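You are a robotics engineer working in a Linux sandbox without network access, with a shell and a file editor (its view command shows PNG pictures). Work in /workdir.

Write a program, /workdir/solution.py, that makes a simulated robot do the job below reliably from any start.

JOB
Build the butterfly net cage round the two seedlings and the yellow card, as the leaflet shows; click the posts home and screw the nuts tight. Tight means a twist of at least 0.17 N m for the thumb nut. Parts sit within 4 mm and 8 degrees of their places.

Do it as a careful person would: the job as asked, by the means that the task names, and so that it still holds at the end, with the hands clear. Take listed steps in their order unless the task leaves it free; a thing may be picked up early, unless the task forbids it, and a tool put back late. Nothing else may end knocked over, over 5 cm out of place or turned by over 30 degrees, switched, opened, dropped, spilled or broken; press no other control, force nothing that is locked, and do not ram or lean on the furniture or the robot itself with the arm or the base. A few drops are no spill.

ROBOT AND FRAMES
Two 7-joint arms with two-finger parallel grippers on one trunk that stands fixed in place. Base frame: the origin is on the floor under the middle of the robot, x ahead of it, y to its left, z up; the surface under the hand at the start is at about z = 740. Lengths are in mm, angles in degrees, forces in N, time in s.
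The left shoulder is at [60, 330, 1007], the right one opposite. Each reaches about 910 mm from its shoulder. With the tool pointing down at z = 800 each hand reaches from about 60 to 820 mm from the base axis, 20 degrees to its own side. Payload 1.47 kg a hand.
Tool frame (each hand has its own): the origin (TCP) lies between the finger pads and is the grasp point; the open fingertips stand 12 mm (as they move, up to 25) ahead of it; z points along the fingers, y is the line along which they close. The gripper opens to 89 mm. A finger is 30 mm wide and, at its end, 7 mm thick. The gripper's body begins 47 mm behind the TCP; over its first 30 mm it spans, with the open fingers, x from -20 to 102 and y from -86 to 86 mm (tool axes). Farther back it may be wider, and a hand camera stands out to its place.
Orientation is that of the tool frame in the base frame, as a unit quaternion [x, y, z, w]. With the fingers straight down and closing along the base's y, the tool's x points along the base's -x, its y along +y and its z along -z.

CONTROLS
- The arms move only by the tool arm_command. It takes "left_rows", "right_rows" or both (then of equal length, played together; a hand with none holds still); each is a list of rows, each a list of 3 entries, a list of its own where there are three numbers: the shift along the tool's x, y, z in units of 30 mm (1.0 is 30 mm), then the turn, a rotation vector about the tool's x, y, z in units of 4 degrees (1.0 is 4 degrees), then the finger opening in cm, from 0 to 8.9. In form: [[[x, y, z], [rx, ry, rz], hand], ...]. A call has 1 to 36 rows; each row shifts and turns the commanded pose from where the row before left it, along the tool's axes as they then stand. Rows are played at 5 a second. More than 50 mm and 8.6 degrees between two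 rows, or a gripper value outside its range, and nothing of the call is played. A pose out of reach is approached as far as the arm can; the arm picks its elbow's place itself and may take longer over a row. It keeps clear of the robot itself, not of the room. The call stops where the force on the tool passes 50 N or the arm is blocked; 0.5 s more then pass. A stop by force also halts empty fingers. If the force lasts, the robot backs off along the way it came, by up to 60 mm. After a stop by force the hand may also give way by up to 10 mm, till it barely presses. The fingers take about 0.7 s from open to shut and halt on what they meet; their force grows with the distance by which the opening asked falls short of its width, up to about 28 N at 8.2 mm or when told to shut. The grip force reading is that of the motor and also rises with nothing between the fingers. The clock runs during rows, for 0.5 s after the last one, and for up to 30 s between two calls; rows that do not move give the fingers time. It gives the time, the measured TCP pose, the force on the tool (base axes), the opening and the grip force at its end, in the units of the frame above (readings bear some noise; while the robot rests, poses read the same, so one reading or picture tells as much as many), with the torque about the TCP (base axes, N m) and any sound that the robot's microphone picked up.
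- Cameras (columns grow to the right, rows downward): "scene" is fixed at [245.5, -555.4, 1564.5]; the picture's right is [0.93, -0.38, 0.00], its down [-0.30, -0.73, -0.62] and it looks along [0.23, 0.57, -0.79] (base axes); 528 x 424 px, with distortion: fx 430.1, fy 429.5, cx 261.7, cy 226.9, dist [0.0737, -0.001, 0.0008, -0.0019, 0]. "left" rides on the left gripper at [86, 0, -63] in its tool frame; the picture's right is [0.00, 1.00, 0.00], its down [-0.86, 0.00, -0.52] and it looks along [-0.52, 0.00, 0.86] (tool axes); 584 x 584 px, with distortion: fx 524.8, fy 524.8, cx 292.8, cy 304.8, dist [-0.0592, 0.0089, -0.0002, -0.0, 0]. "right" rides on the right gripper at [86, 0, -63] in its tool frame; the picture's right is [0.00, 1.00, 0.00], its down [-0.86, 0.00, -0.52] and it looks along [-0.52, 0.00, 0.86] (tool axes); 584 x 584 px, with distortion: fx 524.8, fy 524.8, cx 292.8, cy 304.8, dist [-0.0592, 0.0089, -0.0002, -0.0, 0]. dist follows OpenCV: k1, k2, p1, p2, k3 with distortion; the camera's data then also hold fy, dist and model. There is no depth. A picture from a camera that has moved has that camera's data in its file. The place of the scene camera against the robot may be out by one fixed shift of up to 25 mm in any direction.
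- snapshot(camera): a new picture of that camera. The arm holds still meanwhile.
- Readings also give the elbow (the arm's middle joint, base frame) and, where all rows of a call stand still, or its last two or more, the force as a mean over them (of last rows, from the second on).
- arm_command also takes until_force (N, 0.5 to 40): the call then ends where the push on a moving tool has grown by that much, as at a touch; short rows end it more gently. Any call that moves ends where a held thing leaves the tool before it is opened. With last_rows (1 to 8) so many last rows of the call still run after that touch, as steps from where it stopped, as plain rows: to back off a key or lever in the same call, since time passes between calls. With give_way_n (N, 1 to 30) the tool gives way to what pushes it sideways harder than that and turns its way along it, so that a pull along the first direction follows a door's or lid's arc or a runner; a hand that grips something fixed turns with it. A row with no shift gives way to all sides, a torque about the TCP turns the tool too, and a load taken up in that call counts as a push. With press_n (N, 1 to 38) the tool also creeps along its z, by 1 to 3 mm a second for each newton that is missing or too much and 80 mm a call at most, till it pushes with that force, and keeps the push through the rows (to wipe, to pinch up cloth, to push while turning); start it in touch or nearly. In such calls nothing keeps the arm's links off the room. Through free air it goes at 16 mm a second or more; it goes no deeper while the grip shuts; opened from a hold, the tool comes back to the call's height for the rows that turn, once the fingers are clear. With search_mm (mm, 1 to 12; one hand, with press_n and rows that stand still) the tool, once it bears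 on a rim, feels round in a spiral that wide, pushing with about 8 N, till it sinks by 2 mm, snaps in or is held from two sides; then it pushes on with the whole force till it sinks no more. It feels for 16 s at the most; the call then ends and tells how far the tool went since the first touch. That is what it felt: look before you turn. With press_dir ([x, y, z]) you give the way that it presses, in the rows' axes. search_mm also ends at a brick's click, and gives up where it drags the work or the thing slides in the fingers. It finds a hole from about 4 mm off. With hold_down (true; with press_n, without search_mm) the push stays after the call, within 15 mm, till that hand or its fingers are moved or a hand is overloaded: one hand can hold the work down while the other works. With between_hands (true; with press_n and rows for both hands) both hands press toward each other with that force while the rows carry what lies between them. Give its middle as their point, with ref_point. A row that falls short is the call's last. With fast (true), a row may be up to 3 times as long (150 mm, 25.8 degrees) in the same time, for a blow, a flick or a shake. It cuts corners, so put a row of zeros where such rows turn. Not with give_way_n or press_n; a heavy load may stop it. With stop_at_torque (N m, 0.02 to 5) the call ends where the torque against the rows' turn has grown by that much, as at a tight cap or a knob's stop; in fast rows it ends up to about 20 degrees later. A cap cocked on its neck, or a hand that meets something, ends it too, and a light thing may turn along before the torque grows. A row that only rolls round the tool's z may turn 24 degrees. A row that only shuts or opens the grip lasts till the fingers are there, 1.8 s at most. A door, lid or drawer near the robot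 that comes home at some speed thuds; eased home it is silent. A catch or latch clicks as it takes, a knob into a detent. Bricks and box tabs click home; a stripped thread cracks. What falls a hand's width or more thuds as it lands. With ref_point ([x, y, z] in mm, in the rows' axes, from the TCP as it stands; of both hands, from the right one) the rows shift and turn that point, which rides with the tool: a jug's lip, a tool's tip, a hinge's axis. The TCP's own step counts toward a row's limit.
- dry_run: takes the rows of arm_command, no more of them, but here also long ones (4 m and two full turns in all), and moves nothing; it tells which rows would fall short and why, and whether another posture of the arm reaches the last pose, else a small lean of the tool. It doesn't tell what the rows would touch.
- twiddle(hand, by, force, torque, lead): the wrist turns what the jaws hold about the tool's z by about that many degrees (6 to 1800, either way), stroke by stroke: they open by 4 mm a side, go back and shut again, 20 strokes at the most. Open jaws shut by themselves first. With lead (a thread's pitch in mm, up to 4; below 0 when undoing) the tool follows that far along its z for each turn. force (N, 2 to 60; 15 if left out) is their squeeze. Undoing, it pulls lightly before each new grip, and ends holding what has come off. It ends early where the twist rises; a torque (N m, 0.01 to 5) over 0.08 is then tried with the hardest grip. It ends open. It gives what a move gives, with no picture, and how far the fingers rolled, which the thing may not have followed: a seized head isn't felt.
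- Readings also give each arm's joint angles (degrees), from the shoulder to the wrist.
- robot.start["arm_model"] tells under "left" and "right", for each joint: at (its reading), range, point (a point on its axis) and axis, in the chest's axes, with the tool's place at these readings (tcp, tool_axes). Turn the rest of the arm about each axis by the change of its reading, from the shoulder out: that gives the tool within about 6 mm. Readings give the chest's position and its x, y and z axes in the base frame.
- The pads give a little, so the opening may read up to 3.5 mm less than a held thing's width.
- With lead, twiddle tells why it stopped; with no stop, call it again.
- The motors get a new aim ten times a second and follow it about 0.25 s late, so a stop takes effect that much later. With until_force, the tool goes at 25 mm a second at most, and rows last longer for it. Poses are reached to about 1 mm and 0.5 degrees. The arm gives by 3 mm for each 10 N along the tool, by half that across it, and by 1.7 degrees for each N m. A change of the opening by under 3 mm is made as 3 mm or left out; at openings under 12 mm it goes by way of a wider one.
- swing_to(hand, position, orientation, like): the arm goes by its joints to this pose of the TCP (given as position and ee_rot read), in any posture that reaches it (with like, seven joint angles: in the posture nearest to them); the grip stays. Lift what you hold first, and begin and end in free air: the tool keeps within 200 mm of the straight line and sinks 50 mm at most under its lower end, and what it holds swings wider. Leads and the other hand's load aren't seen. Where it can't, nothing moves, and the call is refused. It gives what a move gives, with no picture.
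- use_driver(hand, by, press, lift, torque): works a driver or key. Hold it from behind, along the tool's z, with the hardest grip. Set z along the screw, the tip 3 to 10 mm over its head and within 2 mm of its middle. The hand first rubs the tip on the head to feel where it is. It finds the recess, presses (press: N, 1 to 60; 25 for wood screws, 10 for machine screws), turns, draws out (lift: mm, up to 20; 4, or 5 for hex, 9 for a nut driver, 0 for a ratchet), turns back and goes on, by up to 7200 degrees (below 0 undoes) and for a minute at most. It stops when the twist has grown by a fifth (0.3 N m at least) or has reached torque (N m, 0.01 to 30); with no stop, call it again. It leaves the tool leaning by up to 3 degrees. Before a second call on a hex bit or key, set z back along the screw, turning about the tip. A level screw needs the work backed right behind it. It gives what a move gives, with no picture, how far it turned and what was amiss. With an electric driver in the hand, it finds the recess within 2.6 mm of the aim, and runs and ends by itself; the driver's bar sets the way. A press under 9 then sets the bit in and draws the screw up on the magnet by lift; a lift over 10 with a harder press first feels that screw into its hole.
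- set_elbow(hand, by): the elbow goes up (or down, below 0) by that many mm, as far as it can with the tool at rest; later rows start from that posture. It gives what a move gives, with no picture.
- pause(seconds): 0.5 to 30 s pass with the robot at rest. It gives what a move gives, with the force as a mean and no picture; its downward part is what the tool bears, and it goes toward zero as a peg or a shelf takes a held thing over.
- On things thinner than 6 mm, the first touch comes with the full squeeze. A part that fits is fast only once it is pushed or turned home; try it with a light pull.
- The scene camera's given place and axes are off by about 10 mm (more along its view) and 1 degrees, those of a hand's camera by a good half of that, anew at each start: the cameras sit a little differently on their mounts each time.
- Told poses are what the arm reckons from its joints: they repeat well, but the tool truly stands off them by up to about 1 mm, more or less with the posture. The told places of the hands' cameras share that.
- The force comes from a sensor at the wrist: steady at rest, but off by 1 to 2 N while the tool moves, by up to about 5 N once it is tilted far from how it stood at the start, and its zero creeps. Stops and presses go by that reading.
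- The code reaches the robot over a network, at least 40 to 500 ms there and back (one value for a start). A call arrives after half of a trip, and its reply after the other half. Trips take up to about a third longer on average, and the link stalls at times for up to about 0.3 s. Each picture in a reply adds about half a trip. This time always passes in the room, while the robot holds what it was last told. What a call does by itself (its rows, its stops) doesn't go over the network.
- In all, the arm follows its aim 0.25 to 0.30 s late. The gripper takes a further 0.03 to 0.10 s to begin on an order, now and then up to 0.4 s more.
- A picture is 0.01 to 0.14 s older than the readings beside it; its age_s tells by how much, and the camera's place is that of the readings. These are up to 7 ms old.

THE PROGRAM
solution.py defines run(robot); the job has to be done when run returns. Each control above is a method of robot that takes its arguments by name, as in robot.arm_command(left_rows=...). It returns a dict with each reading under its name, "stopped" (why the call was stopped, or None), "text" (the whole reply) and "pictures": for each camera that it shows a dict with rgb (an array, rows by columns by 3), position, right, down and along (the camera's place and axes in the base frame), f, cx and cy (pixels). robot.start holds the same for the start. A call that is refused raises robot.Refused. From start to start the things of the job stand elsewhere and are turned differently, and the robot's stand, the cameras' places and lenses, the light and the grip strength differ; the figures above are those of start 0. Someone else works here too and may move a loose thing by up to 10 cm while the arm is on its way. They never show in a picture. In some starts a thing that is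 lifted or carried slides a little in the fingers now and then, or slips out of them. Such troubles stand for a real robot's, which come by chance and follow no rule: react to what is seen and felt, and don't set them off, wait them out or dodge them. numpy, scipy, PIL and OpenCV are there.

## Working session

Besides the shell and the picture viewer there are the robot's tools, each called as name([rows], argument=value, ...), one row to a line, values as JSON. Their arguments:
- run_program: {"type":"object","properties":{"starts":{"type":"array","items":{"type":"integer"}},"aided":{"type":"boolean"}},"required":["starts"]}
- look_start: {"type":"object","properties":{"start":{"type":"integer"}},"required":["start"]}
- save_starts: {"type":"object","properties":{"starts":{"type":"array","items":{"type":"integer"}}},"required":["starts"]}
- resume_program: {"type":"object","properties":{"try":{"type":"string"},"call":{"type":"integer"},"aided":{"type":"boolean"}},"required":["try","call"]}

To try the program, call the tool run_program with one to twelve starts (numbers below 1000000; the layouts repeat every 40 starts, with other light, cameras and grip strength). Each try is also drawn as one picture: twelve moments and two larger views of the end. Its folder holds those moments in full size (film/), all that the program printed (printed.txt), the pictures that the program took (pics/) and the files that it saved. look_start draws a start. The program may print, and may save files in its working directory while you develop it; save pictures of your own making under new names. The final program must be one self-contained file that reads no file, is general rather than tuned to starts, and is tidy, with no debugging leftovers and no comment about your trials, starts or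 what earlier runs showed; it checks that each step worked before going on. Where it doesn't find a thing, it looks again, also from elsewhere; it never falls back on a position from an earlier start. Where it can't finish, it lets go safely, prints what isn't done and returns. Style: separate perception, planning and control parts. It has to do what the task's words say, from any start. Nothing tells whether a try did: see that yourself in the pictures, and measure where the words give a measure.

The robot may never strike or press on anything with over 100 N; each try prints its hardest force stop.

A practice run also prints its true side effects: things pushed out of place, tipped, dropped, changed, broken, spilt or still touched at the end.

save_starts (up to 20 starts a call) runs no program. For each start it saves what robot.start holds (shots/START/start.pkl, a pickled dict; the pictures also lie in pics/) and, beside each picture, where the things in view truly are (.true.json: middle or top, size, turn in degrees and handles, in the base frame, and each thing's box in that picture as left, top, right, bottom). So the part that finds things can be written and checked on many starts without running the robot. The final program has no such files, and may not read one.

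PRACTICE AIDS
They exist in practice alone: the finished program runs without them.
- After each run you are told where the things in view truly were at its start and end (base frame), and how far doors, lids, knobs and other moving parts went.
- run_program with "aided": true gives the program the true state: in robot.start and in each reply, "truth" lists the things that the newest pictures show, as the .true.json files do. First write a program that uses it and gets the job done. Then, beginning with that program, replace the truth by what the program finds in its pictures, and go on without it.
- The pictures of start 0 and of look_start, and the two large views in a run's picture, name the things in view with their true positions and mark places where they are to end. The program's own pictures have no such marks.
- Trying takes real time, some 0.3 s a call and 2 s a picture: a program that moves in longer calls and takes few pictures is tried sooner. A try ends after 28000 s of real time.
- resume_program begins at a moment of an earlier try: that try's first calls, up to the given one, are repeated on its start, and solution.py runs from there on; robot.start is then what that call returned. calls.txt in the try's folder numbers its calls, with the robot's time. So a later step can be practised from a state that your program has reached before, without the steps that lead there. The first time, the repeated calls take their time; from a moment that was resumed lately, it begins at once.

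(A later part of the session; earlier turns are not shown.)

```bash
cd /workdir; cat src/e_plan.py
```

```text
# ======================================================================================
# Planning
# ======================================================================================

SHOULDERS = {"left": np.array([60.0, 330.0, 1007.3]), "right": np.array([60.0, -330.0, 1007.3])}
FULL_STRETCH = 643.0            # from shoulder to wrist, with a little to spare
FOLDED = 215.0                  # the least room between a wrist and a shoulder
WRIST_TURN = 112.0              # either way from the middle of its range
CLEARANCES = {9: 0.0, 5: 0.5, 2: 2.0, 0: 4.0}       # room beside the hand, and the cost of having no more
WRIST_BULK = np.vstack([level(circle(230), z) for z in (-210, -260, -310)])       # where the wrist may stand out to
NEAR, FAR = 8, 24               # room kept on the way, close to its ends and elsewhere


def wrist_of(tool):
    return place_of(tool) - 247 * tool[:3, 2]


def wrist_room(tool):
    return min(np.linalg.norm(wrist_of(tool) - shoulder) for shoulder in SHOULDERS.values())


def stretch(side, tool):
    """How far the arm has to stretch for a pose of its tool."""
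    span = wrist_of(tool) - SHOULDERS[side]
    along = span @ tool[:3, 2]
    return np.hypot(along, np.sqrt(max(span @ span - along ** 2, 0)) - 76)


def easy_yaw(side, point):
    """The tool's yaw at which the wrist is in the middle of its range."""
    return heading(point - SHOULDERS[side]) + 180


def winding(side, tool):
    return wrapped(yaw_and_swing(tool)[0] - easy_yaw(side, place_of(tool)))


def in_reach(side, tool):
    return stretch(side, tool) <= FULL_STRETCH and wrist_room(tool) >= FOLDED and abs(winding(side, tool)) <= WRIST_TURN


class Heights:
    """How high things stand at each place. What is above them can go straight up and down."""

    def __init__(self, chart):
        self.charts = {margin: cv2.dilate(chart, disc(margin)) for margin in (*CLEARANCES, NEAR, FAR)}

    @classmethod
    def of(cls, scene, without=None):
        chart = blank_map(scene.board_height - BOARD_HEIGHT)
        solids = [apply(pose, solid.corners) for shape, pose in scene.things(without) for solid in shape.solids]
        for corners in sorted([scene.board, *solids], key=lambda points: points[:, 2].max()):
            paint(chart, corners, corners[:, 2].max())
        unseen = int(cells(scene.board.max(0) + 35)[0])
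        chart[:, unseen:] = scene.board_height + 250
        return cls(chart)

    def under(self, points, margin):
        """The greatest height within a margin of each point."""
        columns, rows = np.clip(np.rint(cells(points)).astype(int), 0, np.array(MAP_SIZE) - 1).T
        return self.charts[margin][rows, columns]

    def lack(self, points, margin):
        """How far points have to rise to be above everything within a margin of them."""
        return float(np.max(self.under(points, margin) - points[:, 2]))


def blend(side, start, goal, count):
    """Poses along a straight line, with the wrist turning the way that its range allows."""
    ends = [[*place_of(pose), easy_yaw(side, place_of(pose)) + winding(side, pose), *yaw_and_swing(pose)[1]]
            for pose in (start, goal)]
    return [shift(*row[:3]) @ turn(*row[4:]) @ attitude(row[3]) for row in np.linspace(*ends, count + 1)]


def route(side, start, goal, outline, heights, slack=0.0):
    """A way over everything for points on the tool: straight up, then across to above the goal.

    Across, it runs higher by the slack, and bends to where the arm can reach.
    """
    swivel = abs(winding(side, goal) - winding(side, start)) + np.linalg.norm(turn_of(inverse(start) @ goal))
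    poses = blend(side, start, goal, int(max(distance(start, goal) / 25, swivel / 8)) + 1)
    for _ in range(3):
        needs = []
        for pose in poses:
            points = apply(pose, outline)
            away = min(np.abs(points - apply(end, outline))[:, :2].max() for end in (start, goal))
            lack = heights.lack(points, NEAR) + 10 if away < 40 else heights.lack(points, FAR) + 22
            needs.append(pose[2, 3] + lack + slack)
        needs[0], needs[-1] = max(needs[0], start[2, 3]), max(needs[-1], goal[2, 3])
        levels = np.minimum(np.maximum.accumulate(needs), np.maximum.accumulate(needs[::-1])[::-1])
        for pose, z in zip(poses, levels):
            pose[2, 3] = z
            inward = unit(SHOULDERS[side][:2] - pose[:2, 3])
            pose[:2, 3] += inward * max(0, stretch(side, pose) - FULL_STRETCH) * 1.1
            pose[0, 3] += max(0, FOLDED - 15 - wrist_room(pose))
    return [shift(z=max(0.0, heights.lack(apply(start, outline), NEAR) + 10)) @ start, *poses]


def viewpoints(side, eye, target, away, heights, like=None):
    """Tool poses whose camera looks at a target from so far away; the nearest to like come first."""
    yaw = easy_yaw(side, target)
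    like = attitude(yaw, -31) if like is None else like - shift(*place_of(like)) + np.eye(4)
    attitudes = [like] + [attitude(yaw + by, lean) for by in range(-90, 91, 15) for lean in (0, -15, -31, -45, -60)]
    for pose in sorted(attitudes, key=lambda pose: np.linalg.norm(turn_of(inverse(like) @ pose))):
        tool = shift(*(target - apply(pose @ eye.mount, [0, 0, away]))) @ pose
        sight = apply(tool @ eye.mount, np.linspace([0, 0, 0], [0, 0, away - 75], 40))
        if (in_reach(side, tool) and heights.lack(apply(tool, hand_shape(89).skin), NEAR) < -10
                and heights.lack(sight, 2) < 0):
            yield tool


@dataclass(frozen=True)
class Handling:
    width: float                # of the part between the pads
    squeeze: float              # the opening that is asked to hold it
    wide: float                 # the opening on the way in and out
    height: float               # of the gripped point on the part
    pads: tuple                 # which point of the pads comes there: x, and how far behind the tips
    leans: tuple                # of the tool, about the line along which it closes
    step: float                 # between the directions from which the part can be gripped
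    entry: float                # how far over its seat it starts to go in
    push: float                 # the force that sets it down
    inside: float               # how far over its seat it is surely in
    offsets: tuple = (0,)       # of the gripped point along the part, towards the camera
    drop: float = 0.0           # how far over its seat it may be let go
    aside: float = 0.0          # how far beside its seat it is held to be looked at
    floor: float = -np.inf      # the lowest height on the part that the fingers may come to
    across: float = 0.0         # the turn about the part's axis of the line along which the fingers close
    scoop: float = 0.0          # how much steeper than a lying sheet the tool comes, with one finger under its edge
    seats: bool = True          # whether a part that is held so can be put into its seat

    @property
    def depth(self):
        """How deep the part goes between the fingers, and so how far it could slide down in them."""
        return self.pads[0][1]

    @property
    def openings(self):
        """The usual opening and a narrow one for tight places, with their costs."""
        return {self.wide: 0.0} if self.scoop else {self.wide: 0.0, max(self.width + 8, 12): 1.2}


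SMALL_LEANS = (0, -8, -15, -22, -30, 8, 15, 22, 30)
ALL_LEANS = (*SMALL_LEANS, -38, -45, -52, -60, 38, 45, 52, 60)
ANY_LEANS = (*ALL_LEANS, *range(-135, -74, 15), *range(75, 136, 15))
PANEL_PADS = ((0, 36), (0, 28), (0, 20))
HANDLING = {
    CARD: Handling(3, 0, 18, CARD_HEIGHT, ((0, 42), (0, 30), (0, 18), (20, 18), (-20, 18)), SMALL_LEANS, 180,
                   SINK, 4, 8, aside=14),
    SEEDLING: Handling(50, 46, 70, POT_HEIGHT - 2, ((0, 18), (0, 11)), ALL_LEANS, 15, SINK, 4, 6),
    POST: Handling(22, 0, 42, PEG + POST_BODY, ((0, 52),), (0, -8, -15, -22, 8, 15), 90, PEG, 6, 6, aside=14),
    SHORT_PANEL: Handling(4, 0, 18, PANEL_HEIGHT, PANEL_PADS, ALL_LEANS, 180, POST_BODY, 6, 10, (0, -15, 15), 25),
    LONG_PANEL: Handling(4, 0, 18, PANEL_HEIGHT, PANEL_PADS, ALL_LEANS, 180, POST_BODY, 6, 10,
                         (18, 40, -20, -40, -58), 25),
    ROOF: Handling(25, 0, 45, KNOB_TOP, ((0, 18), (0, 15), (0, 13)), (0, -8, -15, -22, 8, 15), 15, STUD, 5, 6,
                   floor=ROOF_PLATE + 2.5),
    NUT: Handling(25, 0, 40, 9.5, ((0, 6.5), (7, 5), (-7, 5), (0, 4), (10.5, 4), (-10.5, 4)), ANY_LEANS, 18,
                  STUD - ROOF_PLATE, 5, 6, aside=14),
}


def sheet_grips(kind, length):
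    """Ways to take a fallen sheet by its faces: at its top or at a side, in line with it or scooping."""
    top = replace(HANDLING[kind], leans=(0, -20, 20, -40, 40), offsets=tuple(np.array([0, 1, -1, 2, -2]) * (length / 2 - 2) / 2))
    sides = [replace(top, height=top.height - below, offsets=(end * length / 2,), leans=(-45 * end, -60 * end, -75 * end))
             for end in (1, -1) for below in (4, 16, 28, 40)]
    return [replace(how, pads=((0, depth),), scoop=scoop, wide=max(18, round(7 + (depth * np.sin(angle) + 6) / np.cos(angle))))
            for how in (top, *sides) for depth in (26, 18, 13) for scoop, angle in zip(SCOOPS, np.radians(SCOOPS))]


def pinches(how, heights, depth, slants):
    """Ways to take a lying part from above with the fingertips, or with their corners where the tool slants."""
    return [replace(how, height=height, leans=(slant - 90, slant + 90), pads=((13 * int(np.sign(slant)), depth),), seats=False)
            for height in heights for slant in slants]


SCOOPS = (0, 15, 30, 45)
RIGHTING = {                    # how parts are taken that have fallen
    CARD: sheet_grips(CARD, 45) + pinches(replace(HANDLING[CARD], width=45, squeeze=43.5, wide=60, aside=0, across=90),
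                                          (39, 25, 53, 12, 66), 1.3, (0, 20, -20, 40, -40)),
    SEEDLING: [replace(HANDLING[SEEDLING], seats=False)],
    POST: [HANDLING[POST], *(replace(HANDLING[POST], height=height, pads=((7, 7), (-7, 7), (7, 5), (-7, 5)),
                                     leans=(-45, 45, -38, 38, -52, 52, -60, 60), seats=False) for height in (75, 95, 55)),
           *pinches(HANDLING[POST], (62, 85, 40), 6, (0, 25, -25))],
    SHORT_PANEL: sheet_grips(SHORT_PANEL, 108),
    LONG_PANEL: sheet_grips(LONG_PANEL, 178),
    ROOF: [HANDLING[ROOF]],
    NUT: [replace(HANDLING[NUT], pads=(*HANDLING[NUT].pads, (0, 2), (0, 0.5)), seats=False)],
}
HALFWAY = {                     # poses over the ground from which they can be stood up
    POST: [shift(z=11) @ turn(x=by) @ shift(z=-62) for by in (90, -90)],
    NUT: [shift(z=12.2) @ turn(y=90) @ shift(z=-9.5) @ turn(z=by) for by in (0, 180)],
}


def is_upright(part):
    return tilt_of(part.pose) < 8


def handlings(part):
    return [HANDLING[part.kind]] if is_upright(part) else RIGHTING[part.kind]


@lru_cache(maxsize=None)
def grasp_styles(how):
    """Ways to hold a part: a cost and the tool's pose in the part's frame, camera towards +x."""
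    styles = []
    for lean, (x, depth), (number, offset) in itertools.product(how.leans, how.pads, enumerate(how.offsets)):
        pad = shift(x, 0, tip_depth(how.width) - depth)
        style = turn(z=how.across) @ shift(offset, 0, how.height) @ attitude(180, lean) @ inverse(pad)
        if apply(style, hand_shape(how.width).skin)[:, 2].min() >= how.floor:
            cost = abs(lean) * (0.04 if lean > 0 else 0.03) + 0.12 * (how.depth - depth) + 0.3 * number
            styles.append((cost + 0.3 * max(0, abs(x) - 7) + 1.5 * max(0, 4 - depth), style))
    return styles


@dataclass(order=True)
class Station:
    """What it takes to work at a pose."""
    cost: float
    lack: float                 # how far above the pose the hand has to stay
    opening: float


def is_askew(tool):
    """Whether the fingers close along a sloping line, and so have to come to a part lengthwise, not from above."""
    return abs(tool[2, 1]) > 0.14


def station(side, tool, heights, openings, load, drop=0.0):
    """The easiest way to work at a pose, or None."""
    if tool[2, 2] > -0.25 or not in_reach(side, tool):
        return None
    wrist_is_near = heights.lack(apply(tool, WRIST_BULK), NEAR) > 0
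    if wrist_is_near and tool[2, 2] > -0.45:
        return None
    options = []
    for opening, cost in openings.items():
        if not options or min(options).cost > cost:
            hand = apply(tool, hand_shape(opening).skin)
            if is_askew(tool):
                hand = np.vstack([hand - back * tool[:3, 2] for back in (0, 15, 30, 50)])
            lacks = {margin: max(0.0, heights.lack(hand, margin) + 1.5) for margin in CLEARANCES}
            options += [Station(cost + CLEARANCES[margin] + 0.06 * lack, lack, opening)
                        for margin, lack in lacks.items() if lack <= drop]
    if not options:
        return None
    rise = max(heights.lack(hand, NEAR), heights.lack(apply(tool, load), NEAR)) + 10
    best, reach = min(options), stretch(side, shift(z=rise) @ tool)
    best.cost += 0.04 * max(0, reach - 615) + 0.01 * max(0, FOLDED + 70 - wrist_room(tool))
    best.cost += 0.6 * (winding(side, tool) / WRIST_TURN) ** 2 + 2.5 * wrist_is_near
    return best if reach <= FULL_STRETCH else None


def is_close(first, second):
    return distance(first, second) < 45 and np.linalg.norm(turn_of(inverse(first) @ second)) < 10


@dataclass
class Move:
    """A way to take a part to a target."""
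    cost: float
    side: str
    part: Part
    how: Handling
    start: np.ndarray           # the tool's pose in the part's frame as the fingers close,
    grasp: np.ndarray           # and once the part is lifted
    target: np.ndarray          # the part's pose on the base
    drop: float
    opening: float              # of the fingers on the way in and out

    @property
    def pick(self):
        return self.part.pose @ self.start

    def starts_like(self, other):
        return self.side == other.side and self.part is other.part and is_close(self.pick, other.pick)

    def is_like(self, other):
        return self.starts_like(other) and is_close(self.target @ self.grasp, other.target @ other.grasp)


def rocks(part):
    """Turns and small tilts that a grip may give a part, or that leave it the same, with their costs."""
    if part.kind in PANELS and not is_upright(part):
        return [(0, turned_about(part.kind.middle * UP, (0, by, 0), shift())) for by in (0, 180)]
    return [(0.4 * abs(by), turn(x=by)) for by in ((0, 3, -3) if part.kind is LONG_PANEL else (0,))]


def scooping(tool, how):
    """The step from a grip in line with a sheet to a steeper one that has the lower finger just under its edge."""
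    way, edge = np.sign(tool[2, 1] * how.scoop), (tip_depth(how.width) - how.depth) * UP
    return turned_about(edge, (way * how.scoop, 0, 0), shift(y=way * (how.wide / 2 - 5)))


def picks(side, part, how, style, heights):
    """The station, start and grasp of each direction from which a part can be taken in a style."""
    load = apply(inverse(style), part.kind.shape.skin)
    all_round = part.kind.period or abs(wrapped(tilt_of(part.pose), 180)) < 8
    for yaw, (cost, rock) in itertools.product(np.arange(0, 360, how.step if all_round else 180), rocks(part)):
        start = rock @ turn(z=yaw) @ style
        start = start @ scooping(part.pose @ start, how)
        if first := station(side, part.pose @ start, heights, how.openings, load):
            first.cost += cost + 0.03 * how.scoop + 0.1 * max(0, HANDLING[part.kind].depth - how.depth) * (part.kind in SHEETS)
            yield first, start, turn(z=yaw) @ style if part.kind.period else style


def moves(scene, part, target, drop, hows):
    """All ways to take a part to a target on the base with one of some handlings, the best first."""
    kind, heights, found, stations = part.kind, Heights.of(scene, part), [], {}
    for how, side in itertools.product(hows, SHOULDERS):
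        targets = [target @ turn(z=yaw) if kind.period else turned_about(place_of(target), yaw * UP, target)
                   for yaw in np.arange(0, 360, kind.period or how.step)]
        for cost, style in grasp_styles(how):
            for (first, start, grasp), turned in itertools.product(picks(side, part, how, style, heights), targets):
                key = side, how.wide, np.int32(np.round(100 * turned @ grasp)).tobytes()
                if key not in stations:
                    load = apply(inverse(grasp), kind.shape.skin)
                    stations[key] = station(side, scene.base @ turned @ grasp, heights, how.openings, load, drop)
                if last := stations[key]:
                    outward = unit(place_of(target)[:2]) @ (turned @ grasp)[:2, 0]
                    found.append(Move(cost + first.cost + last.cost - 0.3 * outward, side, part, how, start, grasp,
                                      turned, last.lack, min(first.opening, last.opening)))
    return sorted(found, key=lambda move: move.cost)


def moves_to_seat(scene, parts, seat):
    """All ways to take one of some parts straight to a seat, the best first."""
    found = []
    for part in parts:
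        hows = [how for how in handlings(part) if how.seats]
        found += moves(scene, part, seat, HANDLING[part.kind].drop, hows)
    return sorted(found, key=lambda move: move.cost)


def finished(scene):
    """The scene as it will be once the roof is on."""
    built = [(kind, seat) for kind, seats in LEAFLET if kind is not NUT for seat in seats]
    return replace(scene, built=built, loose=[part for part in scene.loose if part.kind is NUT])


def can_be_picked(scene, part):
    heights = Heights.of(scene, part)
    return any(first.cost < 1.5 for side in SHOULDERS for how in handlings(part) for _, style in grasp_styles(how)
               for first, _, _ in picks(side, part, how, style, heights))


def free_spots(scene, part):
    """Upright poses on the board with room all round, those that both arms reach best first."""
    taken = blank_map()
    for shape, pose in scene.things(part):
        paint(taken, apply(pose, shape.box.corners), 1)
    room = cv2.distanceTransform(np.uint8(taken == 0), cv2.DIST_L2, 3) * CELL
    spots = []
    for x, y, _ in grid(460, 460, 0, 20) + scene.board.mean(0):
        spot = shift(x, y, scene.board_height)
        if inside(scene.board, (x, y)) > 32 and sample(room, cells((x, y))) > 45:
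            reach = max(stretch(side, spot @ shift(z=30) @ TOOL_DOWN) for side in SHOULDERS)
            spots.append((max(reach, 560) - 2 * min(sample(room, cells((x, y))), 75), spot))
    return [spot for _, spot in sorted(spots, key=lambda entry: entry[0])]


def overhangs(scene):
    """Poses of the card flat on the base, with its top beyond an edge."""
    return [scene.base @ turn(z=yaw) @ shift(half + 27, along, 1.5) @ turn(y=90) @ turn(z=90) @ shift(z=-CARD_HEIGHT)
            for yaw, half, spread in ((0, 115, 30), (90, 80, 60), (180, 115, 30), (270, 80, 60)) for along in (0, spread, -spread)]


def interim_places(scene, part, is_good):
    """Lists of poses in which a part would be easier to take, the best list first.

    A sheet goes into an empty holder, anything else on a free spot. Where that cannot be done in
    one go, the card is laid where it can be scooped up, and a post or a nut is laid in the open.
    """
    def good(poses):
        return (pose for pose in poses if is_good(scene.without(part), Part(part.kind, pose)))

    if part.kind in SHEETS:
        yield good(pose for shape, pose in scene.holders if shape is part.kind.holder
                   and all(other is part or distance(pose, other.pose) > 8 for other in scene.loose))
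        yield good(overhangs(scene) if part.kind is CARD else [])
        return
    spots, heights = [], Heights.of(scene, part)
    for spot in free_spots(scene, part):
        if len(spots) < 12 and all(distance(spot, other) > 45 for other in spots):
            spots.append(spot)
    yield good(spots)
    for posture in HALFWAY.get(part.kind, []):
        yield (spot @ posture for spot in good(spots)
               if heights.lack(apply(spot @ posture, part.kind.shape.skin), NEAR) < 1)


def interim_moves(scene, part, is_good):
    """Ways to put a part in a place for which is_good holds, or halfway there; the best first."""
    for places in interim_places(scene, part, is_good):
        lists = (moves(scene, part, inverse(scene.base) @ place, 11 if part.kind is NUT else 1,
                       [how for how in handlings(part) if not how.across or tilt_of(place) > 45]) for place in places)
        yield from sorted(itertools.chain(*itertools.islice(filter(None, lists), 3)), key=lambda move: move.cost)


def slid(part, offset, heights):
    """The pose of a sheet after it is slid by an offset, or None if it would run into something or tip."""
    skin, face = part.kind.shape.skin, part.pose[:3, 1] * np.sign(part.pose[2, 1])
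    pose = shift(*offset) @ turned_about(part.middle, swing_between(face, UP), part.pose)
    points, highest = apply(pose, skin), apply(part.pose, skin)[:, 2].max()
    if any(heights.under(points - back * offset, margin).max() > highest - 1 for back, margin in ((0, 5), (0.3, 2), (0.6, 0))):
        return None
    under = heights.under(points, 0)
    borne = cv2.convexHull(np.float32(points[under > under.max() - 1, :2]))[:, 0]
    return shift(z=under.max() - points[:, 2].min()) @ pose if inside(borne, part.middle + offset) > 6 else None


def drags(scene, part, is_good):
    """Ways to slide a lying sheet with shut fingers until is_good holds: the arm, its first pose and the offset."""
    if part.kind not in SHEETS or abs(part.pose[2, 1]) < 0.8:
        return
    heights, hand = Heights.of(scene, part), hand_shape(0).skin
    for offset in (offset for length in (25, 40, 60, 85, 110) for offset in level(circle(2 * length, sides=12), 0)):
        end = slid(part, offset, heights)
        if end is None or not is_good(scene.without(part), Part(part.kind, end)):
            continue
        rise = max(0, apply(end, part.kind.middle * UP)[2] - part.middle[2])
        for lean, by, side in itertools.product((0, -20, 20, -40), (0, -45, 45, -90, 90), SHOULDERS):
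            tool = attitude(easy_yaw(side, part.middle) + by, lean)
            tip = apply(tool, [13 * np.sign(lean), 0, tip_depth(0)])
            tool = shift(*(part.middle + 2 * UP - tip)) @ tool
            way = [tool, *(shift(*(offset * k + rise * UP)) @ tool for k in (0.33, 0.67, 1))]
            if all(in_reach(side, pose) and heights.lack(apply(pose, hand), 5) < -1 for pose in way):
                yield side, tool, offset
                break


def is_at(part, target):
    """Whether a part sits at a target already."""
    off = inverse(target) @ part.pose
    skew = wrapped(heading(off[:3, 0]), part.kind.period) if part.kind.period else 0
    return np.linalg.norm(apply(off, part.kind.middle * UP) - part.kind.middle * UP) < 3 and tilt_of(off) < 8 and abs(skew) < 4


def stroke_plans(scene, seat):
    """Ways to turn a nut: the arm, the grasp at the start of a stroke and its angle; best first."""
    how, found = HANDLING[NUT], []
    heights = Heights.of(replace(scene, built=[entry for entry in scene.built if distance(entry[1], seat) > 15]))
    for side, (cost, style) in itertools.product(SHOULDERS, grasp_styles(how)):
        grasps = [turn(z=yaw) @ style for yaw in np.arange(0, -360, -how.step)]
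        stations = [station(side, scene.base @ seat @ grasp, heights, how.openings, np.zeros((1, 3))) for grasp in grasps]
        for first, count in itertools.product(range(len(grasps)), (2, 4, 6, 8)):
            run = (stations * 2)[first:first + count + 1]
            if all(entry and entry.opening == how.wide for entry in run):
                found.append((cost + max(run).cost + 6 / count, side, grasps[first], count * how.step))
    return [entry[1:] for entry in sorted(found, key=lambda entry: entry[0])]
```

run_program(starts=[240,241,242,243,244,245,246,247,248,249,250,251])

```text
start 240: the program ran to its end; ended at 1915 s after 1233 calls; force stops 1, the hardest at 57 N; side effects: none; picture: runs/049_start240/film.png
truly, at the start (base frame, mm): yellow pest card middle [489.0, -385.0, 789.0], turned -90.0 degrees; cauliflower seedling middle [439.0, 170.0, 794.0], turned -90.0 degrees; cauliflower seedling middle [370.0, 54.0, 794.0], turned 178.0 degrees; long net panel middle [629.0, -290.0, 799.0], turned -90.0 degrees; long net panel middle [574.0, -290.0, 799.0], turned -90.0 degrees; short net panel middle [519.0, -255.0, 799.0], turned -90.0 degrees; short net panel middle [464.0, -255.0, 799.0], turned -90.0 degrees; net roof middle [579.0, 255.0, 771.0], turned -90.0 degrees; corner post middle [379.0, -190.0, 814.0], turned -90.0 degrees; corner post middle [379.0, -255.0, 814.0], turned -90.0 degrees; corner post middle [379.0, -320.0, 814.0], turned -90.0 degrees; corner post middle [379.0, -385.0, 814.0], turned -90.0 degrees; thumb nut middle [441.0, 369.0, 757.0], turned -46.0 degrees; thumb nut middle [348.0, 418.0, 751.0], turned -13.0 degrees; thumb nut middle [394.0, 392.0, 757.0], turned -23.0 degrees;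 thumb nut middle [342.0, 187.0, 757.0], turned 1.0 degrees
truly, at the end (base frame, mm): yellow pest card middle [509.0, -12.0, 794.0], turned -1.0 degrees; cauliflower seedling middle [508.0, -59.0, 799.0], turned -121.0 degrees; cauliflower seedling middle [510.0, 34.0, 799.0], turned -168.0 degrees; long net panel middle [568.0, -13.0, 817.0], turned -91.0 degrees; short net panel middle [506.0, -107.0, 817.0], turned 179.0 degrees; short net panel middle [511.0, 83.0, 817.0], turned 179.0 degrees; net roof middle [508.0, -11.0, 881.0], turned -91.0 degrees; corner post middle [566.0, -109.0, 820.0], turned -91.0 degrees; corner post middle [571.0, 81.0, 820.0], turned -1.0 degrees; corner post middle [446.0, -106.0, 820.0], turned -91.0 degrees; thumb nut middle [451.0, 84.0, 879.0], turned -79.0 degrees; thumb nut middle [566.0, -109.0, 880.0], turned -72.0 degrees; thumb nut middle [446.0, -106.0, 880.0], turned 72.0 degrees; thumb nut middle [571.0, 81.0, 880.0], turned -30.0 degrees
Trying again: the left arm did not get there: stopped in row 13 (left hand): the held thing left the tool; the commanded pose is now the measured one.
The cage is built.

start 241: the program ran to its end; ended at 1469 s after 1046 calls; force stops 1, the hardest at 50 N; side effects: none; picture: runs/049_start241/film.png
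truly, at the start (base frame, mm): cauliflower seedling middle [589.0, 320.0, 794.0], turned -90.0 degrees; cauliflower seedling middle [589.0, 410.0, 794.0], turned -50.0 degrees; long net panel middle [779.0, -140.0, 799.0], turned -90.0 degrees; long net panel middle [724.0, -140.0, 799.0], turned -90.0 degrees; short net panel middle [669.0, -105.0, 799.0], turned -90.0 degrees; short net panel middle [614.0, -105.0, 799.0], turned -90.0 degrees; net roof middle [729.0, 405.0, 771.0], turned -90.0 degrees; corner post middle [529.0, -40.0, 814.0], turned -90.0 degrees; corner post middle [529.0, -105.0, 814.0], turned -90.0 degrees; corner post middle [529.0, -170.0, 814.0], turned -90.0 degrees; corner post middle [529.0, -235.0, 814.0], turned -90.0 degrees; thumb nut middle [513.0, 444.0, 757.0], turned -8.0 degrees; thumb nut middle [459.0, 513.0, 750.0], turned 51.0 degrees; thumb nut middle [592.0, 499.0, 757.0], turned 8.0 degrees; thumb nut middle [456.0, 188.0, 747.0], turned -133.0 degrees; cage base middle [664.0, 130.0, 759.0], turned -90.0 degrees
truly, at the end (base frame, mm): yellow pest card middle [661.0, 134.0, 794.0], turned 178.0 degrees; cauliflower seedling middle [663.0, 181.0, 799.0], turned -31.0 degrees; cauliflower seedling middle [660.0, 88.0, 799.0], turned -158.0 degrees; long net panel middle [601.0, 136.0, 817.0], turned -92.0 degrees; long net panel middle [721.0, 133.0, 817.0], turned -92.0 degrees; short net panel middle [658.0, 40.0, 817.0], turned 179.0 degrees; short net panel middle [665.0, 230.0, 817.0], turned -2.0 degrees; net roof middle [662.0, 135.0, 881.0], turned -92.0 degrees; corner post middle [719.0, 38.0, 820.0], turned -92.0 degrees; corner post middle [724.0, 228.0, 820.0], turned -1.0 degrees; corner post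 middle [604.0, 231.0, 820.0], turned -1.0 degrees; corner post middle [599.0, 41.0, 820.0], turned -91.0 degrees; thumb nut middle [719.0, 38.0, 880.0], turned 26.0 degrees; thumb nut middle [724.0, 228.0, 880.0], turned -19.0 degrees; thumb nut middle [456.0, 188.0, 747.0], turned -133.0 degrees
Trying again: a nut does not get tight.
Trying again: a nut does not get tight.
Trying again: a nut does not get tight.
Trying again: a nut does not get tight.
Giving up: a step does not succeed.
Not done: 3 x thumb nut.

start 242: the program ran to its end; ended at 1701 s after 1088 calls; force stops 1, the hardest at 50 N; side effects: none; picture: runs/049_start242/film.png
truly, at the start (base frame, mm): yellow pest card middle [539.0, -385.0, 789.0], turned -90.0 degrees; cauliflower seedling middle [489.0, 170.0, 794.0], turned -90.0 degrees; cauliflower seedling middle [436.0, -39.0, 794.0], turned -97.0 degrees; long net panel middle [679.0, -290.0, 799.0], turned -90.0 degrees; long net panel middle [624.0, -290.0, 799.0], turned -90.0 degrees; short net panel middle [569.0, -255.0, 799.0], turned -90.0 degrees; short net panel middle [514.0, -255.0, 799.0], turned -90.0 degrees; net roof middle [629.0, 255.0, 771.0], turned -90.0 degrees; corner post middle [429.0, -190.0, 814.0], turned -90.0 degrees; corner post middle [429.0, -255.0, 814.0], turned -90.0 degrees; corner post middle [429.0, -320.0, 814.0], turned -90.0 degrees; corner post middle [429.0, -385.0, 814.0], turned -90.0 degrees; thumb nut middle [429.0, 404.0, 757.0], turned -87.0 degrees; thumb nut middle [479.0, 323.0, 757.0], turned 12.0 degrees; thumb nut middle [465.0, 260.0, 757.0], turned 131.0 degrees; thumb nut middle [485.0, 425.0, 752.0], turned -180.0 degrees
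truly, at the end (base frame, mm): yellow pest card middle [564.0, -12.0, 794.0], turned -1.0 degrees; cauliflower seedling middle [566.0, 35.0, 799.0], turned -76.0 degrees; cauliflower seedling middle [564.0, -60.0, 799.0], turned -112.0 degrees; long net panel middle [505.0, -11.0, 817.0], turned -91.0 degrees; long net panel middle [624.0, -13.0, 818.0], turned -91.0 degrees; short net panel middle [567.0, 82.0, 817.0], turned 178.0 degrees; short net panel middle [561.0, -107.0, 818.0], turned 179.0 degrees; net roof middle [565.0, -11.0, 881.0], turned -92.0 degrees; corner post middle [622.0, -109.0, 820.0], turned 179.0 degrees; corner post middle [627.0, 81.0, 820.0], turned -1.0 degrees; corner post middle [507.0, 84.0, 820.0], turned -1.0 degrees; corner post middle [502.0, -106.0, 820.0], turned -1.0 degrees; thumb nut middle [502.0, -106.0, 880.0], turned 154.0 degrees; thumb nut middle [627.0, 81.0, 880.0], turned 6.0 degrees; thumb nut middle [507.0, 84.0, 879.0], turned 89.0 degrees; thumb nut middle [622.0, -109.0, 880.0], turned -116.0 degrees
The cage is built.

start 243: the program ran to its end; ended at 2536 s after 1355 calls; force stops 1, the hardest at 73 N; side effects: none; picture: runs/049_start243/film.png
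truly, at the start (base frame, mm): yellow pest card middle [639.0, -235.0, 789.0], turned -90.0 degrees; cauliflower seedling middle [611.0, 297.0, 794.0], turned 77.0 degrees; cauliflower seedling middle [522.0, 246.0, 794.0], turned -76.0 degrees; long net panel middle [779.0, -140.0, 799.0], turned -90.0 degrees; long net panel middle [724.0, -140.0, 799.0], turned -90.0 degrees; short net panel middle [669.0, -105.0, 799.0], turned -90.0 degrees; short net panel middle [614.0, -105.0, 799.0], turned -90.0 degrees; net roof middle [729.0, 405.0, 771.0], turned -90.0 degrees; corner post middle [529.0, -40.0, 814.0], turned -90.0 degrees; corner post middle [529.0, -105.0, 814.0], turned -90.0 degrees; corner post middle [529.0, -170.0, 814.0], turned -90.0 degrees; corner post middle [529.0, -235.0, 814.0], turned -90.0 degrees; thumb nut middle [554.0, 529.0, 757.0], turned 68.0 degrees; thumb nut middle [470.0, 347.0, 757.0], turned 178.0 degrees; thumb nut middle [454.0, 228.0, 747.0], turned -9.0 degrees; thumb nut middle [570.0, 409.0, 757.0], turned 39.0 degrees
truly, at the end (base frame, mm): yellow pest card middle [665.0, 139.0, 794.0], turned 176.0 degrees; cauliflower seedling middle [662.0, 91.0, 799.0], turned 13.0 degrees; cauliflower seedling middle [668.0, 186.0, 799.0], turned -5.0 degrees; long net panel middle [605.0, 143.0, 817.0], turned -94.0 degrees; long net panel middle [725.0, 135.0, 818.0], turned -94.0 degrees; short net panel middle [659.0, 44.0, 818.0], turned 176.0 degrees; short net panel middle [672.0, 233.0, 817.0], turned -4.0 degrees; net roof middle [666.0, 139.0, 881.0], turned -94.0 degrees; corner post middle [599.0, 47.0, 820.0], turned 176.0 degrees; corner post middle [732.0, 229.0, 820.0], turned -4.0 degrees; corner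 post middle [719.0, 40.0, 820.0], turned -4.0 degrees; corner post middle [612.0, 237.0, 819.0], turned -93.0 degrees; thumb nut middle [731.0, 229.0, 880.0], turned 38.0 degrees; thumb nut middle [599.0, 47.0, 880.0], turned -147.0 degrees; thumb nut middle [612.0, 237.0, 879.0], turned -20.0 degrees; thumb nut middle [719.0, 40.0, 880.0], turned -6.0 degrees
Trying again: a post does not click home.
Planning again: a corner post is not where it was.
Planning again: a thumb nut is not where it was.
Trying again: a nut does not get tight.
Trying again: a nut does not get tight.
The cage is built.

start 244: the program ran to its end; ended at 2010 s after 1337 calls; force stops 0; side effects: none; picture: runs/049_start244/film.png
truly, at the start (base frame, mm): yellow pest card middle [639.0, -385.0, 789.0], turned -90.0 degrees; cauliflower seedling middle [589.0, 170.0, 794.0], turned -90.0 degrees; cauliflower seedling middle [494.0, 395.0, 794.0], turned -90.0 degrees; long net panel middle [779.0, -290.0, 799.0], turned -90.0 degrees; long net panel middle [724.0, -290.0, 799.0], turned -90.0 degrees; short net panel middle [669.0, -255.0, 799.0], turned -90.0 degrees; short net panel middle [614.0, -255.0, 799.0], turned -90.0 degrees; net roof middle [729.0, 255.0, 771.0], turned -90.0 degrees; corner post middle [529.0, -190.0, 814.0], turned -90.0 degrees; corner post middle [529.0, -255.0, 814.0], turned -90.0 degrees; corner post middle [529.0, -320.0, 814.0], turned -90.0 degrees; corner post middle [529.0, -385.0, 814.0], turned -90.0 degrees; thumb nut middle [528.0, -81.0, 757.0], turned -153.0 degrees; thumb nut middle [524.0, 102.0, 757.0], turned 86.0 degrees; thumb nut middle [602.0, 346.0, 757.0], turned -60.0 degrees; thumb nut middle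 [498.0, 163.0, 757.0], turned -157.0 degrees
truly, at the end (base frame, mm): yellow pest card middle [665.0, -18.0, 794.0], turned 0.0 degrees; cauliflower seedling middle [665.0, 31.0, 799.0], turned -16.0 degrees; cauliflower seedling middle [665.0, -64.0, 799.0], turned -166.0 degrees; long net panel middle [605.0, -16.0, 817.0], turned 90.0 degrees; long net panel middle [726.0, -15.0, 817.0], turned -90.0 degrees; short net panel middle [666.0, 80.0, 817.0], turned 180.0 degrees; short net panel middle [664.0, -110.0, 817.0], turned -180.0 degrees; net roof middle [666.0, -15.0, 881.0], turned -90.0 degrees; corner post middle [726.0, 79.0, 820.0], turned 0.0 degrees; corner post middle [725.0, -111.0, 820.0], turned 180.0 degrees; corner post middle [605.0, -110.0, 820.0], turned -90.0 degrees; corner post middle [606.0, 80.0, 820.0], turned 90.0 degrees; thumb nut middle [606.0, 80.0, 879.0], turned -32.0 degrees; thumb nut middle [605.0, -110.0, 880.0], turned 53.0 degrees; thumb nut middle [726.0, 79.0, 880.0], turned -120.0 degrees; thumb nut middle [725.0, -111.0, 880.0], turned 108.0 degrees
Planning again: a seedling is not where it was.
Trying again: a nut does not get tight.
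Trying again: a nut does not get tight.
The cage is built.

start 245: the program ran to its end; ended at 1835 s after 1060 calls; force stops 0; side effects: none; picture: runs/049_start245/film.png
truly, at the start (base frame, mm): yellow pest card middle [639.0, -235.0, 789.0], turned -90.0 degrees; cauliflower seedling middle [542.0, 240.0, 794.0], turned -177.0 degrees; cauliflower seedling middle [472.0, 225.0, 794.0], turned -175.0 degrees; long net panel middle [779.0, -140.0, 799.0], turned -90.0 degrees; long net panel middle [724.0, -140.0, 799.0], turned -90.0 degrees; short net panel middle [669.0, -105.0, 799.0], turned -90.0 degrees; short net panel middle [614.0, -105.0, 799.0], turned -90.0 degrees; net roof middle [729.0, 405.0, 771.0], turned -90.0 degrees; corner post middle [529.0, -40.0, 814.0], turned -90.0 degrees; corner post middle [529.0, -105.0, 814.0], turned -90.0 degrees; corner post middle [529.0, -170.0, 814.0], turned -90.0 degrees; corner post middle [529.0, -235.0, 814.0], turned -90.0 degrees; thumb nut middle [522.0, 2.0, 757.0], turned 40.0 degrees; thumb nut middle [473.0, 131.0, 757.0], turned 29.0 degrees; thumb nut middle [629.0, 331.0, 757.0], turned -3.0 degrees; thumb nut middle [549.0, 552.0, 757.0], turned 33.0 degrees
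truly, at the end (base frame, mm): yellow pest card middle [663.0, 136.0, 794.0], turned 177.0 degrees; cauliflower seedling middle [666.0, 184.0, 799.0], turned -105.0 degrees; cauliflower seedling middle [660.0, 89.0, 799.0], turned 137.0 degrees; long net panel middle [603.0, 138.0, 817.0], turned -93.0 degrees; long net panel middle [723.0, 134.0, 817.0], turned -93.0 degrees; short net panel middle [668.0, 231.0, 817.0], turned -3.0 degrees; short net panel middle [658.0, 42.0, 817.0], turned -2.0 degrees; net roof middle [663.0, 137.0, 881.0], turned -93.0 degrees; corner post middle [719.0, 39.0, 820.0], turned -93.0 degrees; corner post middle [727.0, 229.0, 820.0], turned -3.0 degrees; corner post middle [608.0, 234.0, 820.0], turned -2.0 degrees; corner post middle [599.0, 44.0, 820.0], turned -93.0 degrees; thumb nut middle [599.0, 44.0, 880.0], turned 7.0 degrees; thumb nut middle [719.0, 39.0, 880.0], turned -24.0 degrees; thumb nut middle [608.0, 234.0, 880.0], turned -31.0 degrees; thumb nut middle [727.0, 229.0, 880.0], turned 6.0 degrees
The cage is built.

start 246: the program ran to its end; ended at 1805 s after 1051 calls; force stops 0; side effects: none; picture: runs/049_start246/film.png
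truly, at the start (base frame, mm): yellow pest card middle [539.0, -385.0, 789.0], turned -90.0 degrees; cauliflower seedling middle [456.0, 173.0, 794.0], turned 27.0 degrees; cauliflower seedling middle [507.0, 289.0, 794.0], turned -7.0 degrees; long net panel middle [679.0, -290.0, 799.0], turned -90.0 degrees; long net panel middle [624.0, -290.0, 799.0], turned -90.0 degrees; short net panel middle [569.0, -255.0, 799.0], turned -90.0 degrees; short net panel middle [514.0, -255.0, 799.0], turned -90.0 degrees; net roof middle [629.0, 255.0, 771.0], turned -90.0 degrees; corner post middle [429.0, -190.0, 814.0], turned -90.0 degrees; corner post middle [429.0, -255.0, 814.0], turned -90.0 degrees; corner post middle [429.0, -320.0, 814.0], turned -90.0 degrees; corner post middle [429.0, -385.0, 814.0], turned -90.0 degrees; thumb nut middle [384.0, 19.0, 757.0], turned -6.0 degrees; thumb nut middle [409.0, 347.0, 757.0], turned -167.0 degrees; thumb nut middle [391.0, 397.0, 757.0], turned -179.0 degrees; thumb nut middle [370.0, 101.0, 757.0], turned -11.0 degrees
truly, at the end (base frame, mm): yellow pest card middle [568.0, -24.0, 794.0], turned -3.0 degrees; cauliflower seedling middle [565.0, -69.0, 799.0], turned -70.0 degrees; long net panel middle [509.0, -17.0, 817.0], turned -93.0 degrees; long net panel middle [628.0, -24.0, 818.0], turned -93.0 degrees; short net panel middle [562.0, -115.0, 818.0], turned 177.0 degrees; net roof middle [568.0, -20.0, 881.0], turned -94.0 degrees; corner post middle [622.0, -119.0, 820.0], turned 176.0 degrees; corner post middle [503.0, -112.0, 820.0], turned -94.0 degrees; thumb nut middle [622.0, -119.0, 880.0], turned -118.0 degrees; thumb nut middle [503.0, -112.0, 880.0], turned 33.0 degrees
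The cage is built.

start 247: the program ran to its end; ended at 2108 s after 1173 calls; force stops 1, the hardest at 57 N; side effects: none; picture: runs/049_start247/film.png
truly, at the start (base frame, mm): yellow pest card middle [489.0, -435.0, 789.0], turned -90.0 degrees; cauliflower seedling middle [439.0, 120.0, 794.0], turned -90.0 degrees; cauliflower seedling middle [398.0, 189.0, 794.0], turned -172.0 degrees; long net panel middle [629.0, -340.0, 799.0], turned -90.0 degrees; long net panel middle [574.0, -340.0, 799.0], turned -90.0 degrees; short net panel middle [519.0, -305.0, 799.0], turned -90.0 degrees; short net panel middle [464.0, -305.0, 799.0], turned -90.0 degrees; net roof middle [579.0, 205.0, 771.0], turned -90.0 degrees; corner post middle [379.0, -240.0, 814.0], turned -90.0 degrees; corner post middle [379.0, -305.0, 814.0], turned -90.0 degrees; corner post middle [379.0, -370.0, 814.0], turned -90.0 degrees; corner post middle [379.0, -435.0, 814.0], turned -90.0 degrees; thumb nut middle [374.0, 131.0, 757.0], turned 69.0 degrees; thumb nut middle [360.0, -34.0, 757.0], turned 154.0 degrees; cage base middle [514.0, -70.0, 759.0], turned -90.0 degrees; cage board middle [494.0, -70.0, 756.0], turned -90.0 degrees
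truly, at the end (base frame, mm): yellow pest card middle [512.0, -76.0, 794.0], turned 3.0 degrees; cauliflower seedling middle [514.0, -123.0, 799.0], turned -119.0 degrees; cauliflower seedling middle [510.0, -28.0, 799.0], turned -156.0 degrees; long net panel middle [453.0, -79.0, 817.0], turned 92.0 degrees; long net panel middle [571.0, -74.0, 817.0], turned 92.0 degrees; short net panel middle [509.0, 19.0, 817.0], turned -178.0 degrees; short net panel middle [514.0, -171.0, 817.0], turned -178.0 degrees; net roof middle [513.0, -76.0, 881.0], turned -88.0 degrees; corner post middle [568.0, 20.0, 820.0], turned 2.0 degrees; corner post middle [455.0, -173.0, 820.0], turned -88.0 degrees; corner post middle [449.0, 16.0, 820.0], turned 3.0 degrees; corner post middle [575.0, -169.0, 820.0], turned 2.0 degrees; thumb nut middle [568.0, 21.0, 880.0], turned 19.0 degrees; thumb nut middle [575.0, -169.0, 880.0], turned 99.0 degrees; thumb nut middle [455.0, -174.0, 880.0], turned -39.0 degrees; thumb nut middle [449.0, 16.0, 879.0], turned 100.0 degrees
Trying again: the seedling is not in the fingers.
Planning again: a seedling is not where it was.
The cage is built.

start 248: the program ran to its end; ended at 1758 s after 1029 calls; force stops 1, the hardest at 53 N; side effects: none; picture: runs/049_start248/film.png
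truly, at the start (base frame, mm): yellow pest card middle [439.0, -285.0, 789.0], turned -90.0 degrees; cauliflower seedling middle [389.0, 270.0, 794.0], turned -90.0 degrees; cauliflower seedling middle [327.0, 480.0, 794.0], turned -5.0 degrees; long net panel middle [579.0, -190.0, 799.0], turned -90.0 degrees; long net panel middle [524.0, -190.0, 799.0], turned -90.0 degrees; short net panel middle [469.0, -155.0, 799.0], turned -90.0 degrees; short net panel middle [414.0, -155.0, 799.0], turned -90.0 degrees; net roof middle [529.0, 355.0, 771.0], turned -90.0 degrees; corner post middle [329.0, -90.0, 814.0], turned -90.0 degrees; corner post middle [329.0, -155.0, 814.0], turned -90.0 degrees; corner post middle [329.0, -220.0, 814.0], turned -90.0 degrees; corner post middle [329.0, -285.0, 814.0], turned -90.0 degrees; thumb nut middle [346.0, -23.0, 757.0], turned -101.0 degrees; thumb nut middle [387.0, 411.0, 757.0], turned 118.0 degrees; thumb nut middle [360.0, 326.0, 757.0], turned -171.0 degrees; thumb nut middle [251.0, 206.0, 747.0], turned 59.0 degrees
truly, at the end (base frame, mm): yellow pest card middle [460.0, 83.0, 794.0], turned 178.0 degrees; cauliflower seedling middle [461.0, 128.0, 799.0], turned -78.0 degrees; cauliflower seedling middle [458.0, 35.0, 799.0], turned -97.0 degrees; long net panel middle [400.0, 84.0, 817.0], turned -91.0 degrees; long net panel middle [519.0, 82.0, 817.0], turned -91.0 degrees; short net panel middle [457.0, -12.0, 817.0], turned -1.0 degrees; short net panel middle [462.0, 178.0, 817.0], turned -2.0 degrees; net roof middle [459.0, 83.0, 881.0], turned -91.0 degrees; corner post middle [402.0, 179.0, 820.0], turned -1.0 degrees; corner post middle [522.0, 176.0, 820.0], turned -2.0 degrees; corner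 post middle [517.0, -14.0, 820.0], turned -91.0 degrees; corner post middle [397.0, -10.0, 820.0], turned -91.0 degrees; thumb nut middle [397.0, -10.0, 879.0], turned -70.0 degrees; thumb nut middle [517.0, -14.0, 880.0], turned 10.0 degrees; thumb nut middle [522.0, 176.0, 880.0], turned 178.0 degrees; thumb nut middle [402.0, 179.0, 880.0], turned 115.0 degrees
The cage is built.

start 249: the program ran to its end; ended at 2369 s after 1303 calls; force stops 1, the hardest at 64 N; side effects: none; picture: runs/049_start249/film.png
truly, at the start (base frame, mm): yellow pest card middle [539.0, -335.0, 789.0], turned -90.0 degrees; cauliflower seedling middle [445.0, 63.0, 794.0], turned 90.0 degrees; cauliflower seedling middle [459.0, 263.0, 794.0], turned 46.0 degrees; long net panel middle [679.0, -240.0, 799.0], turned -90.0 degrees; long net panel middle [624.0, -240.0, 799.0], turned -90.0 degrees; short net panel middle [569.0, -205.0, 799.0], turned -90.0 degrees; short net panel middle [514.0, -205.0, 799.0], turned -90.0 degrees; net roof middle [629.0, 305.0, 771.0], turned -90.0 degrees; corner post middle [429.0, -140.0, 814.0], turned -90.0 degrees; corner post middle [429.0, -205.0, 814.0], turned -90.0 degrees; corner post middle [429.0, -270.0, 814.0], turned -90.0 degrees; corner post middle [429.0, -335.0, 814.0], turned -90.0 degrees; thumb nut middle [688.0, 89.0, 757.0], turned -135.0 degrees; thumb nut middle [412.0, 331.0, 757.0], turned 28.0 degrees; thumb nut middle [345.0, 57.0, 752.0], turned -95.0 degrees; thumb nut middle [436.0, 446.0, 757.0], turned -23.0 degrees
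truly, at the end (base frame, mm): yellow pest card middle [574.0, 23.0, 794.0], turned 179.0 degrees; cauliflower seedling middle [576.0, 74.0, 799.0], turned 104.0 degrees; cauliflower seedling middle [576.0, -21.0, 799.0], turned 3.0 degrees; long net panel middle [515.0, 27.0, 817.0], turned -91.0 degrees; long net panel middle [635.0, 25.0, 817.0], turned -91.0 degrees; short net panel middle [577.0, 121.0, 817.0], turned -1.0 degrees; short net panel middle [573.0, -69.0, 818.0], turned 179.0 degrees; net roof middle [576.0, 25.0, 881.0], turned -91.0 degrees; corner post middle [633.0, -70.0, 820.0], turned 179.0 degrees; corner post middle [637.0, 120.0, 820.0], turned -1.0 degrees; corner post middle [513.0, -68.0, 820.0], turned -91.0 degrees; corner post middle [517.0, 122.0, 820.0], turned -1.0 degrees; thumb nut middle [517.0, 122.0, 879.0], turned -168.0 degrees; thumb nut middle [637.0, 120.0, 880.0], turned 15.0 degrees; thumb nut middle [513.0, -68.0, 880.0], turned -148.0 degrees
Planning again: a seedling is not where it was.
The cage is built.

start 250: the program ran to its end; ended at 2013 s after 1247 calls; force stops 0; side effects: none; picture: runs/049_start250/film.png
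truly, at the start (base frame, mm): yellow pest card middle [639.0, -335.0, 789.0], turned -90.0 degrees; cauliflower seedling middle [596.0, 201.0, 794.0], turned 76.0 degrees; long net panel middle [779.0, -240.0, 799.0], turned -90.0 degrees; long net panel middle [724.0, -240.0, 799.0], turned -90.0 degrees; short net panel middle [669.0, -205.0, 799.0], turned -90.0 degrees; short net panel middle [614.0, -205.0, 799.0], turned -90.0 degrees; net roof middle [729.0, 305.0, 771.0], turned -90.0 degrees; corner post middle [529.0, -140.0, 814.0], turned -90.0 degrees; corner post middle [529.0, -205.0, 814.0], turned -90.0 degrees; corner post middle [529.0, -270.0, 814.0], turned -90.0 degrees; corner post middle [529.0, -335.0, 814.0], turned -90.0 degrees; thumb nut middle [529.0, 312.0, 757.0], turned 118.0 degrees; thumb nut middle [776.0, 165.0, 757.0], turned -21.0 degrees; thumb nut middle [603.0, 355.0, 757.0], turned -174.0 degrees; thumb nut middle [471.0, 65.0, 757.0], turned 34.0 degrees; cage base middle [664.0, 30.0, 759.0], turned -90.0 degrees
truly, at the end (base frame, mm): yellow pest card middle [653.0, 29.0, 794.0], turned -4.0 degrees; cauliflower seedling middle [656.0, 76.0, 799.0], turned 147.0 degrees; cauliflower seedling middle [650.0, -19.0, 799.0], turned 102.0 degrees; long net panel middle [594.0, 33.0, 817.0], turned -94.0 degrees; long net panel middle [713.0, 26.0, 818.0], turned -94.0 degrees; short net panel middle [647.0, -65.0, 818.0], turned 176.0 degrees; short net panel middle [661.0, 123.0, 817.0], turned -4.0 degrees; net roof middle [652.0, 29.0, 881.0], turned -94.0 degrees; corner post middle [707.0, -70.0, 820.0], turned 176.0 degrees; corner post middle [720.0, 120.0, 820.0], turned -4.0 degrees; corner post middle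 [587.0, -62.0, 820.0], turned 176.0 degrees; corner post middle [600.0, 128.0, 820.0], turned -4.0 degrees; thumb nut middle [720.0, 120.0, 880.0], turned 101.0 degrees; thumb nut middle [587.0, -62.0, 880.0], turned -73.0 degrees; thumb nut middle [707.0, -70.0, 880.0], turned 110.0 degrees; thumb nut middle [600.0, 128.0, 879.0], turned 58.0 degrees
Trying again: the thumb nut is not in the fingers.
Planning again: a thumb nut is not where it was.
The cage is built.

start 251: the program ran to its end; ended at 2112 s after 1327 calls; force stops 0; side effects: none; picture: runs/049_start251/film.png
truly, at the start (base frame, mm): yellow pest card middle [639.0, -385.0, 789.0], turned -90.0 degrees; cauliflower seedling middle [589.0, 170.0, 794.0], turned -90.0 degrees; cauliflower seedling middle [589.0, 356.0, 794.0], turned -33.0 degrees; long net panel middle [779.0, -290.0, 799.0], turned -90.0 degrees; long net panel middle [724.0, -290.0, 799.0], turned -90.0 degrees; short net panel middle [669.0, -255.0, 799.0], turned -90.0 degrees; short net panel middle [614.0, -255.0, 799.0], turned -90.0 degrees; net roof middle [729.0, 255.0, 771.0], turned -90.0 degrees; corner post middle [529.0, -190.0, 814.0], turned -90.0 degrees; corner post middle [529.0, -255.0, 814.0], turned -90.0 degrees; corner post middle [529.0, -320.0, 814.0], turned -90.0 degrees; corner post middle [529.0, -385.0, 814.0], turned -90.0 degrees; thumb nut middle [457.0, 88.0, 750.0], turned 82.0 degrees; thumb nut middle [485.0, 132.0, 757.0], turned -177.0 degrees; thumb nut middle [471.0, 28.0, 757.0], turned 153.0 degrees; thumb nut middle [524.0, 407.0, 757.0], turned 169.0 degrees
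truly, at the end (base frame, mm): yellow pest card middle [661.0, -13.0, 794.0], turned -2.0 degrees; cauliflower seedling middle [659.0, -63.0, 799.0], turned -152.0 degrees; cauliflower seedling middle [663.0, 31.0, 799.0], turned 25.0 degrees; long net panel middle [601.0, -14.0, 817.0], turned 88.0 degrees; long net panel middle [722.0, -17.0, 818.0], turned -92.0 degrees; short net panel middle [659.0, -110.0, 818.0], turned 179.0 degrees; short net panel middle [665.0, 80.0, 817.0], turned 178.0 degrees; net roof middle [661.0, -15.0, 881.0], turned -92.0 degrees; corner post middle [718.0, -112.0, 820.0], turned 178.0 degrees; corner post middle [724.0, 78.0, 820.0], turned -2.0 degrees; corner post middle [604.0, 81.0, 820.0], turned -1.0 degrees; corner post middle [599.0, -109.0, 820.0], turned -1.0 degrees; thumb nut middle [598.0, -109.0, 880.0], turned 34.0 degrees; thumb nut middle [718.0, -112.0, 880.0], turned 79.0 degrees; thumb nut middle [724.0, 78.0, 880.0], turned 168.0 degrees; thumb nut middle [604.0, 81.0, 879.0], turned 140.0 degrees
Trying again: the thumb nut is not in the fingers.
Planning again: a thumb nut is not where it was.
The cage is built.
```

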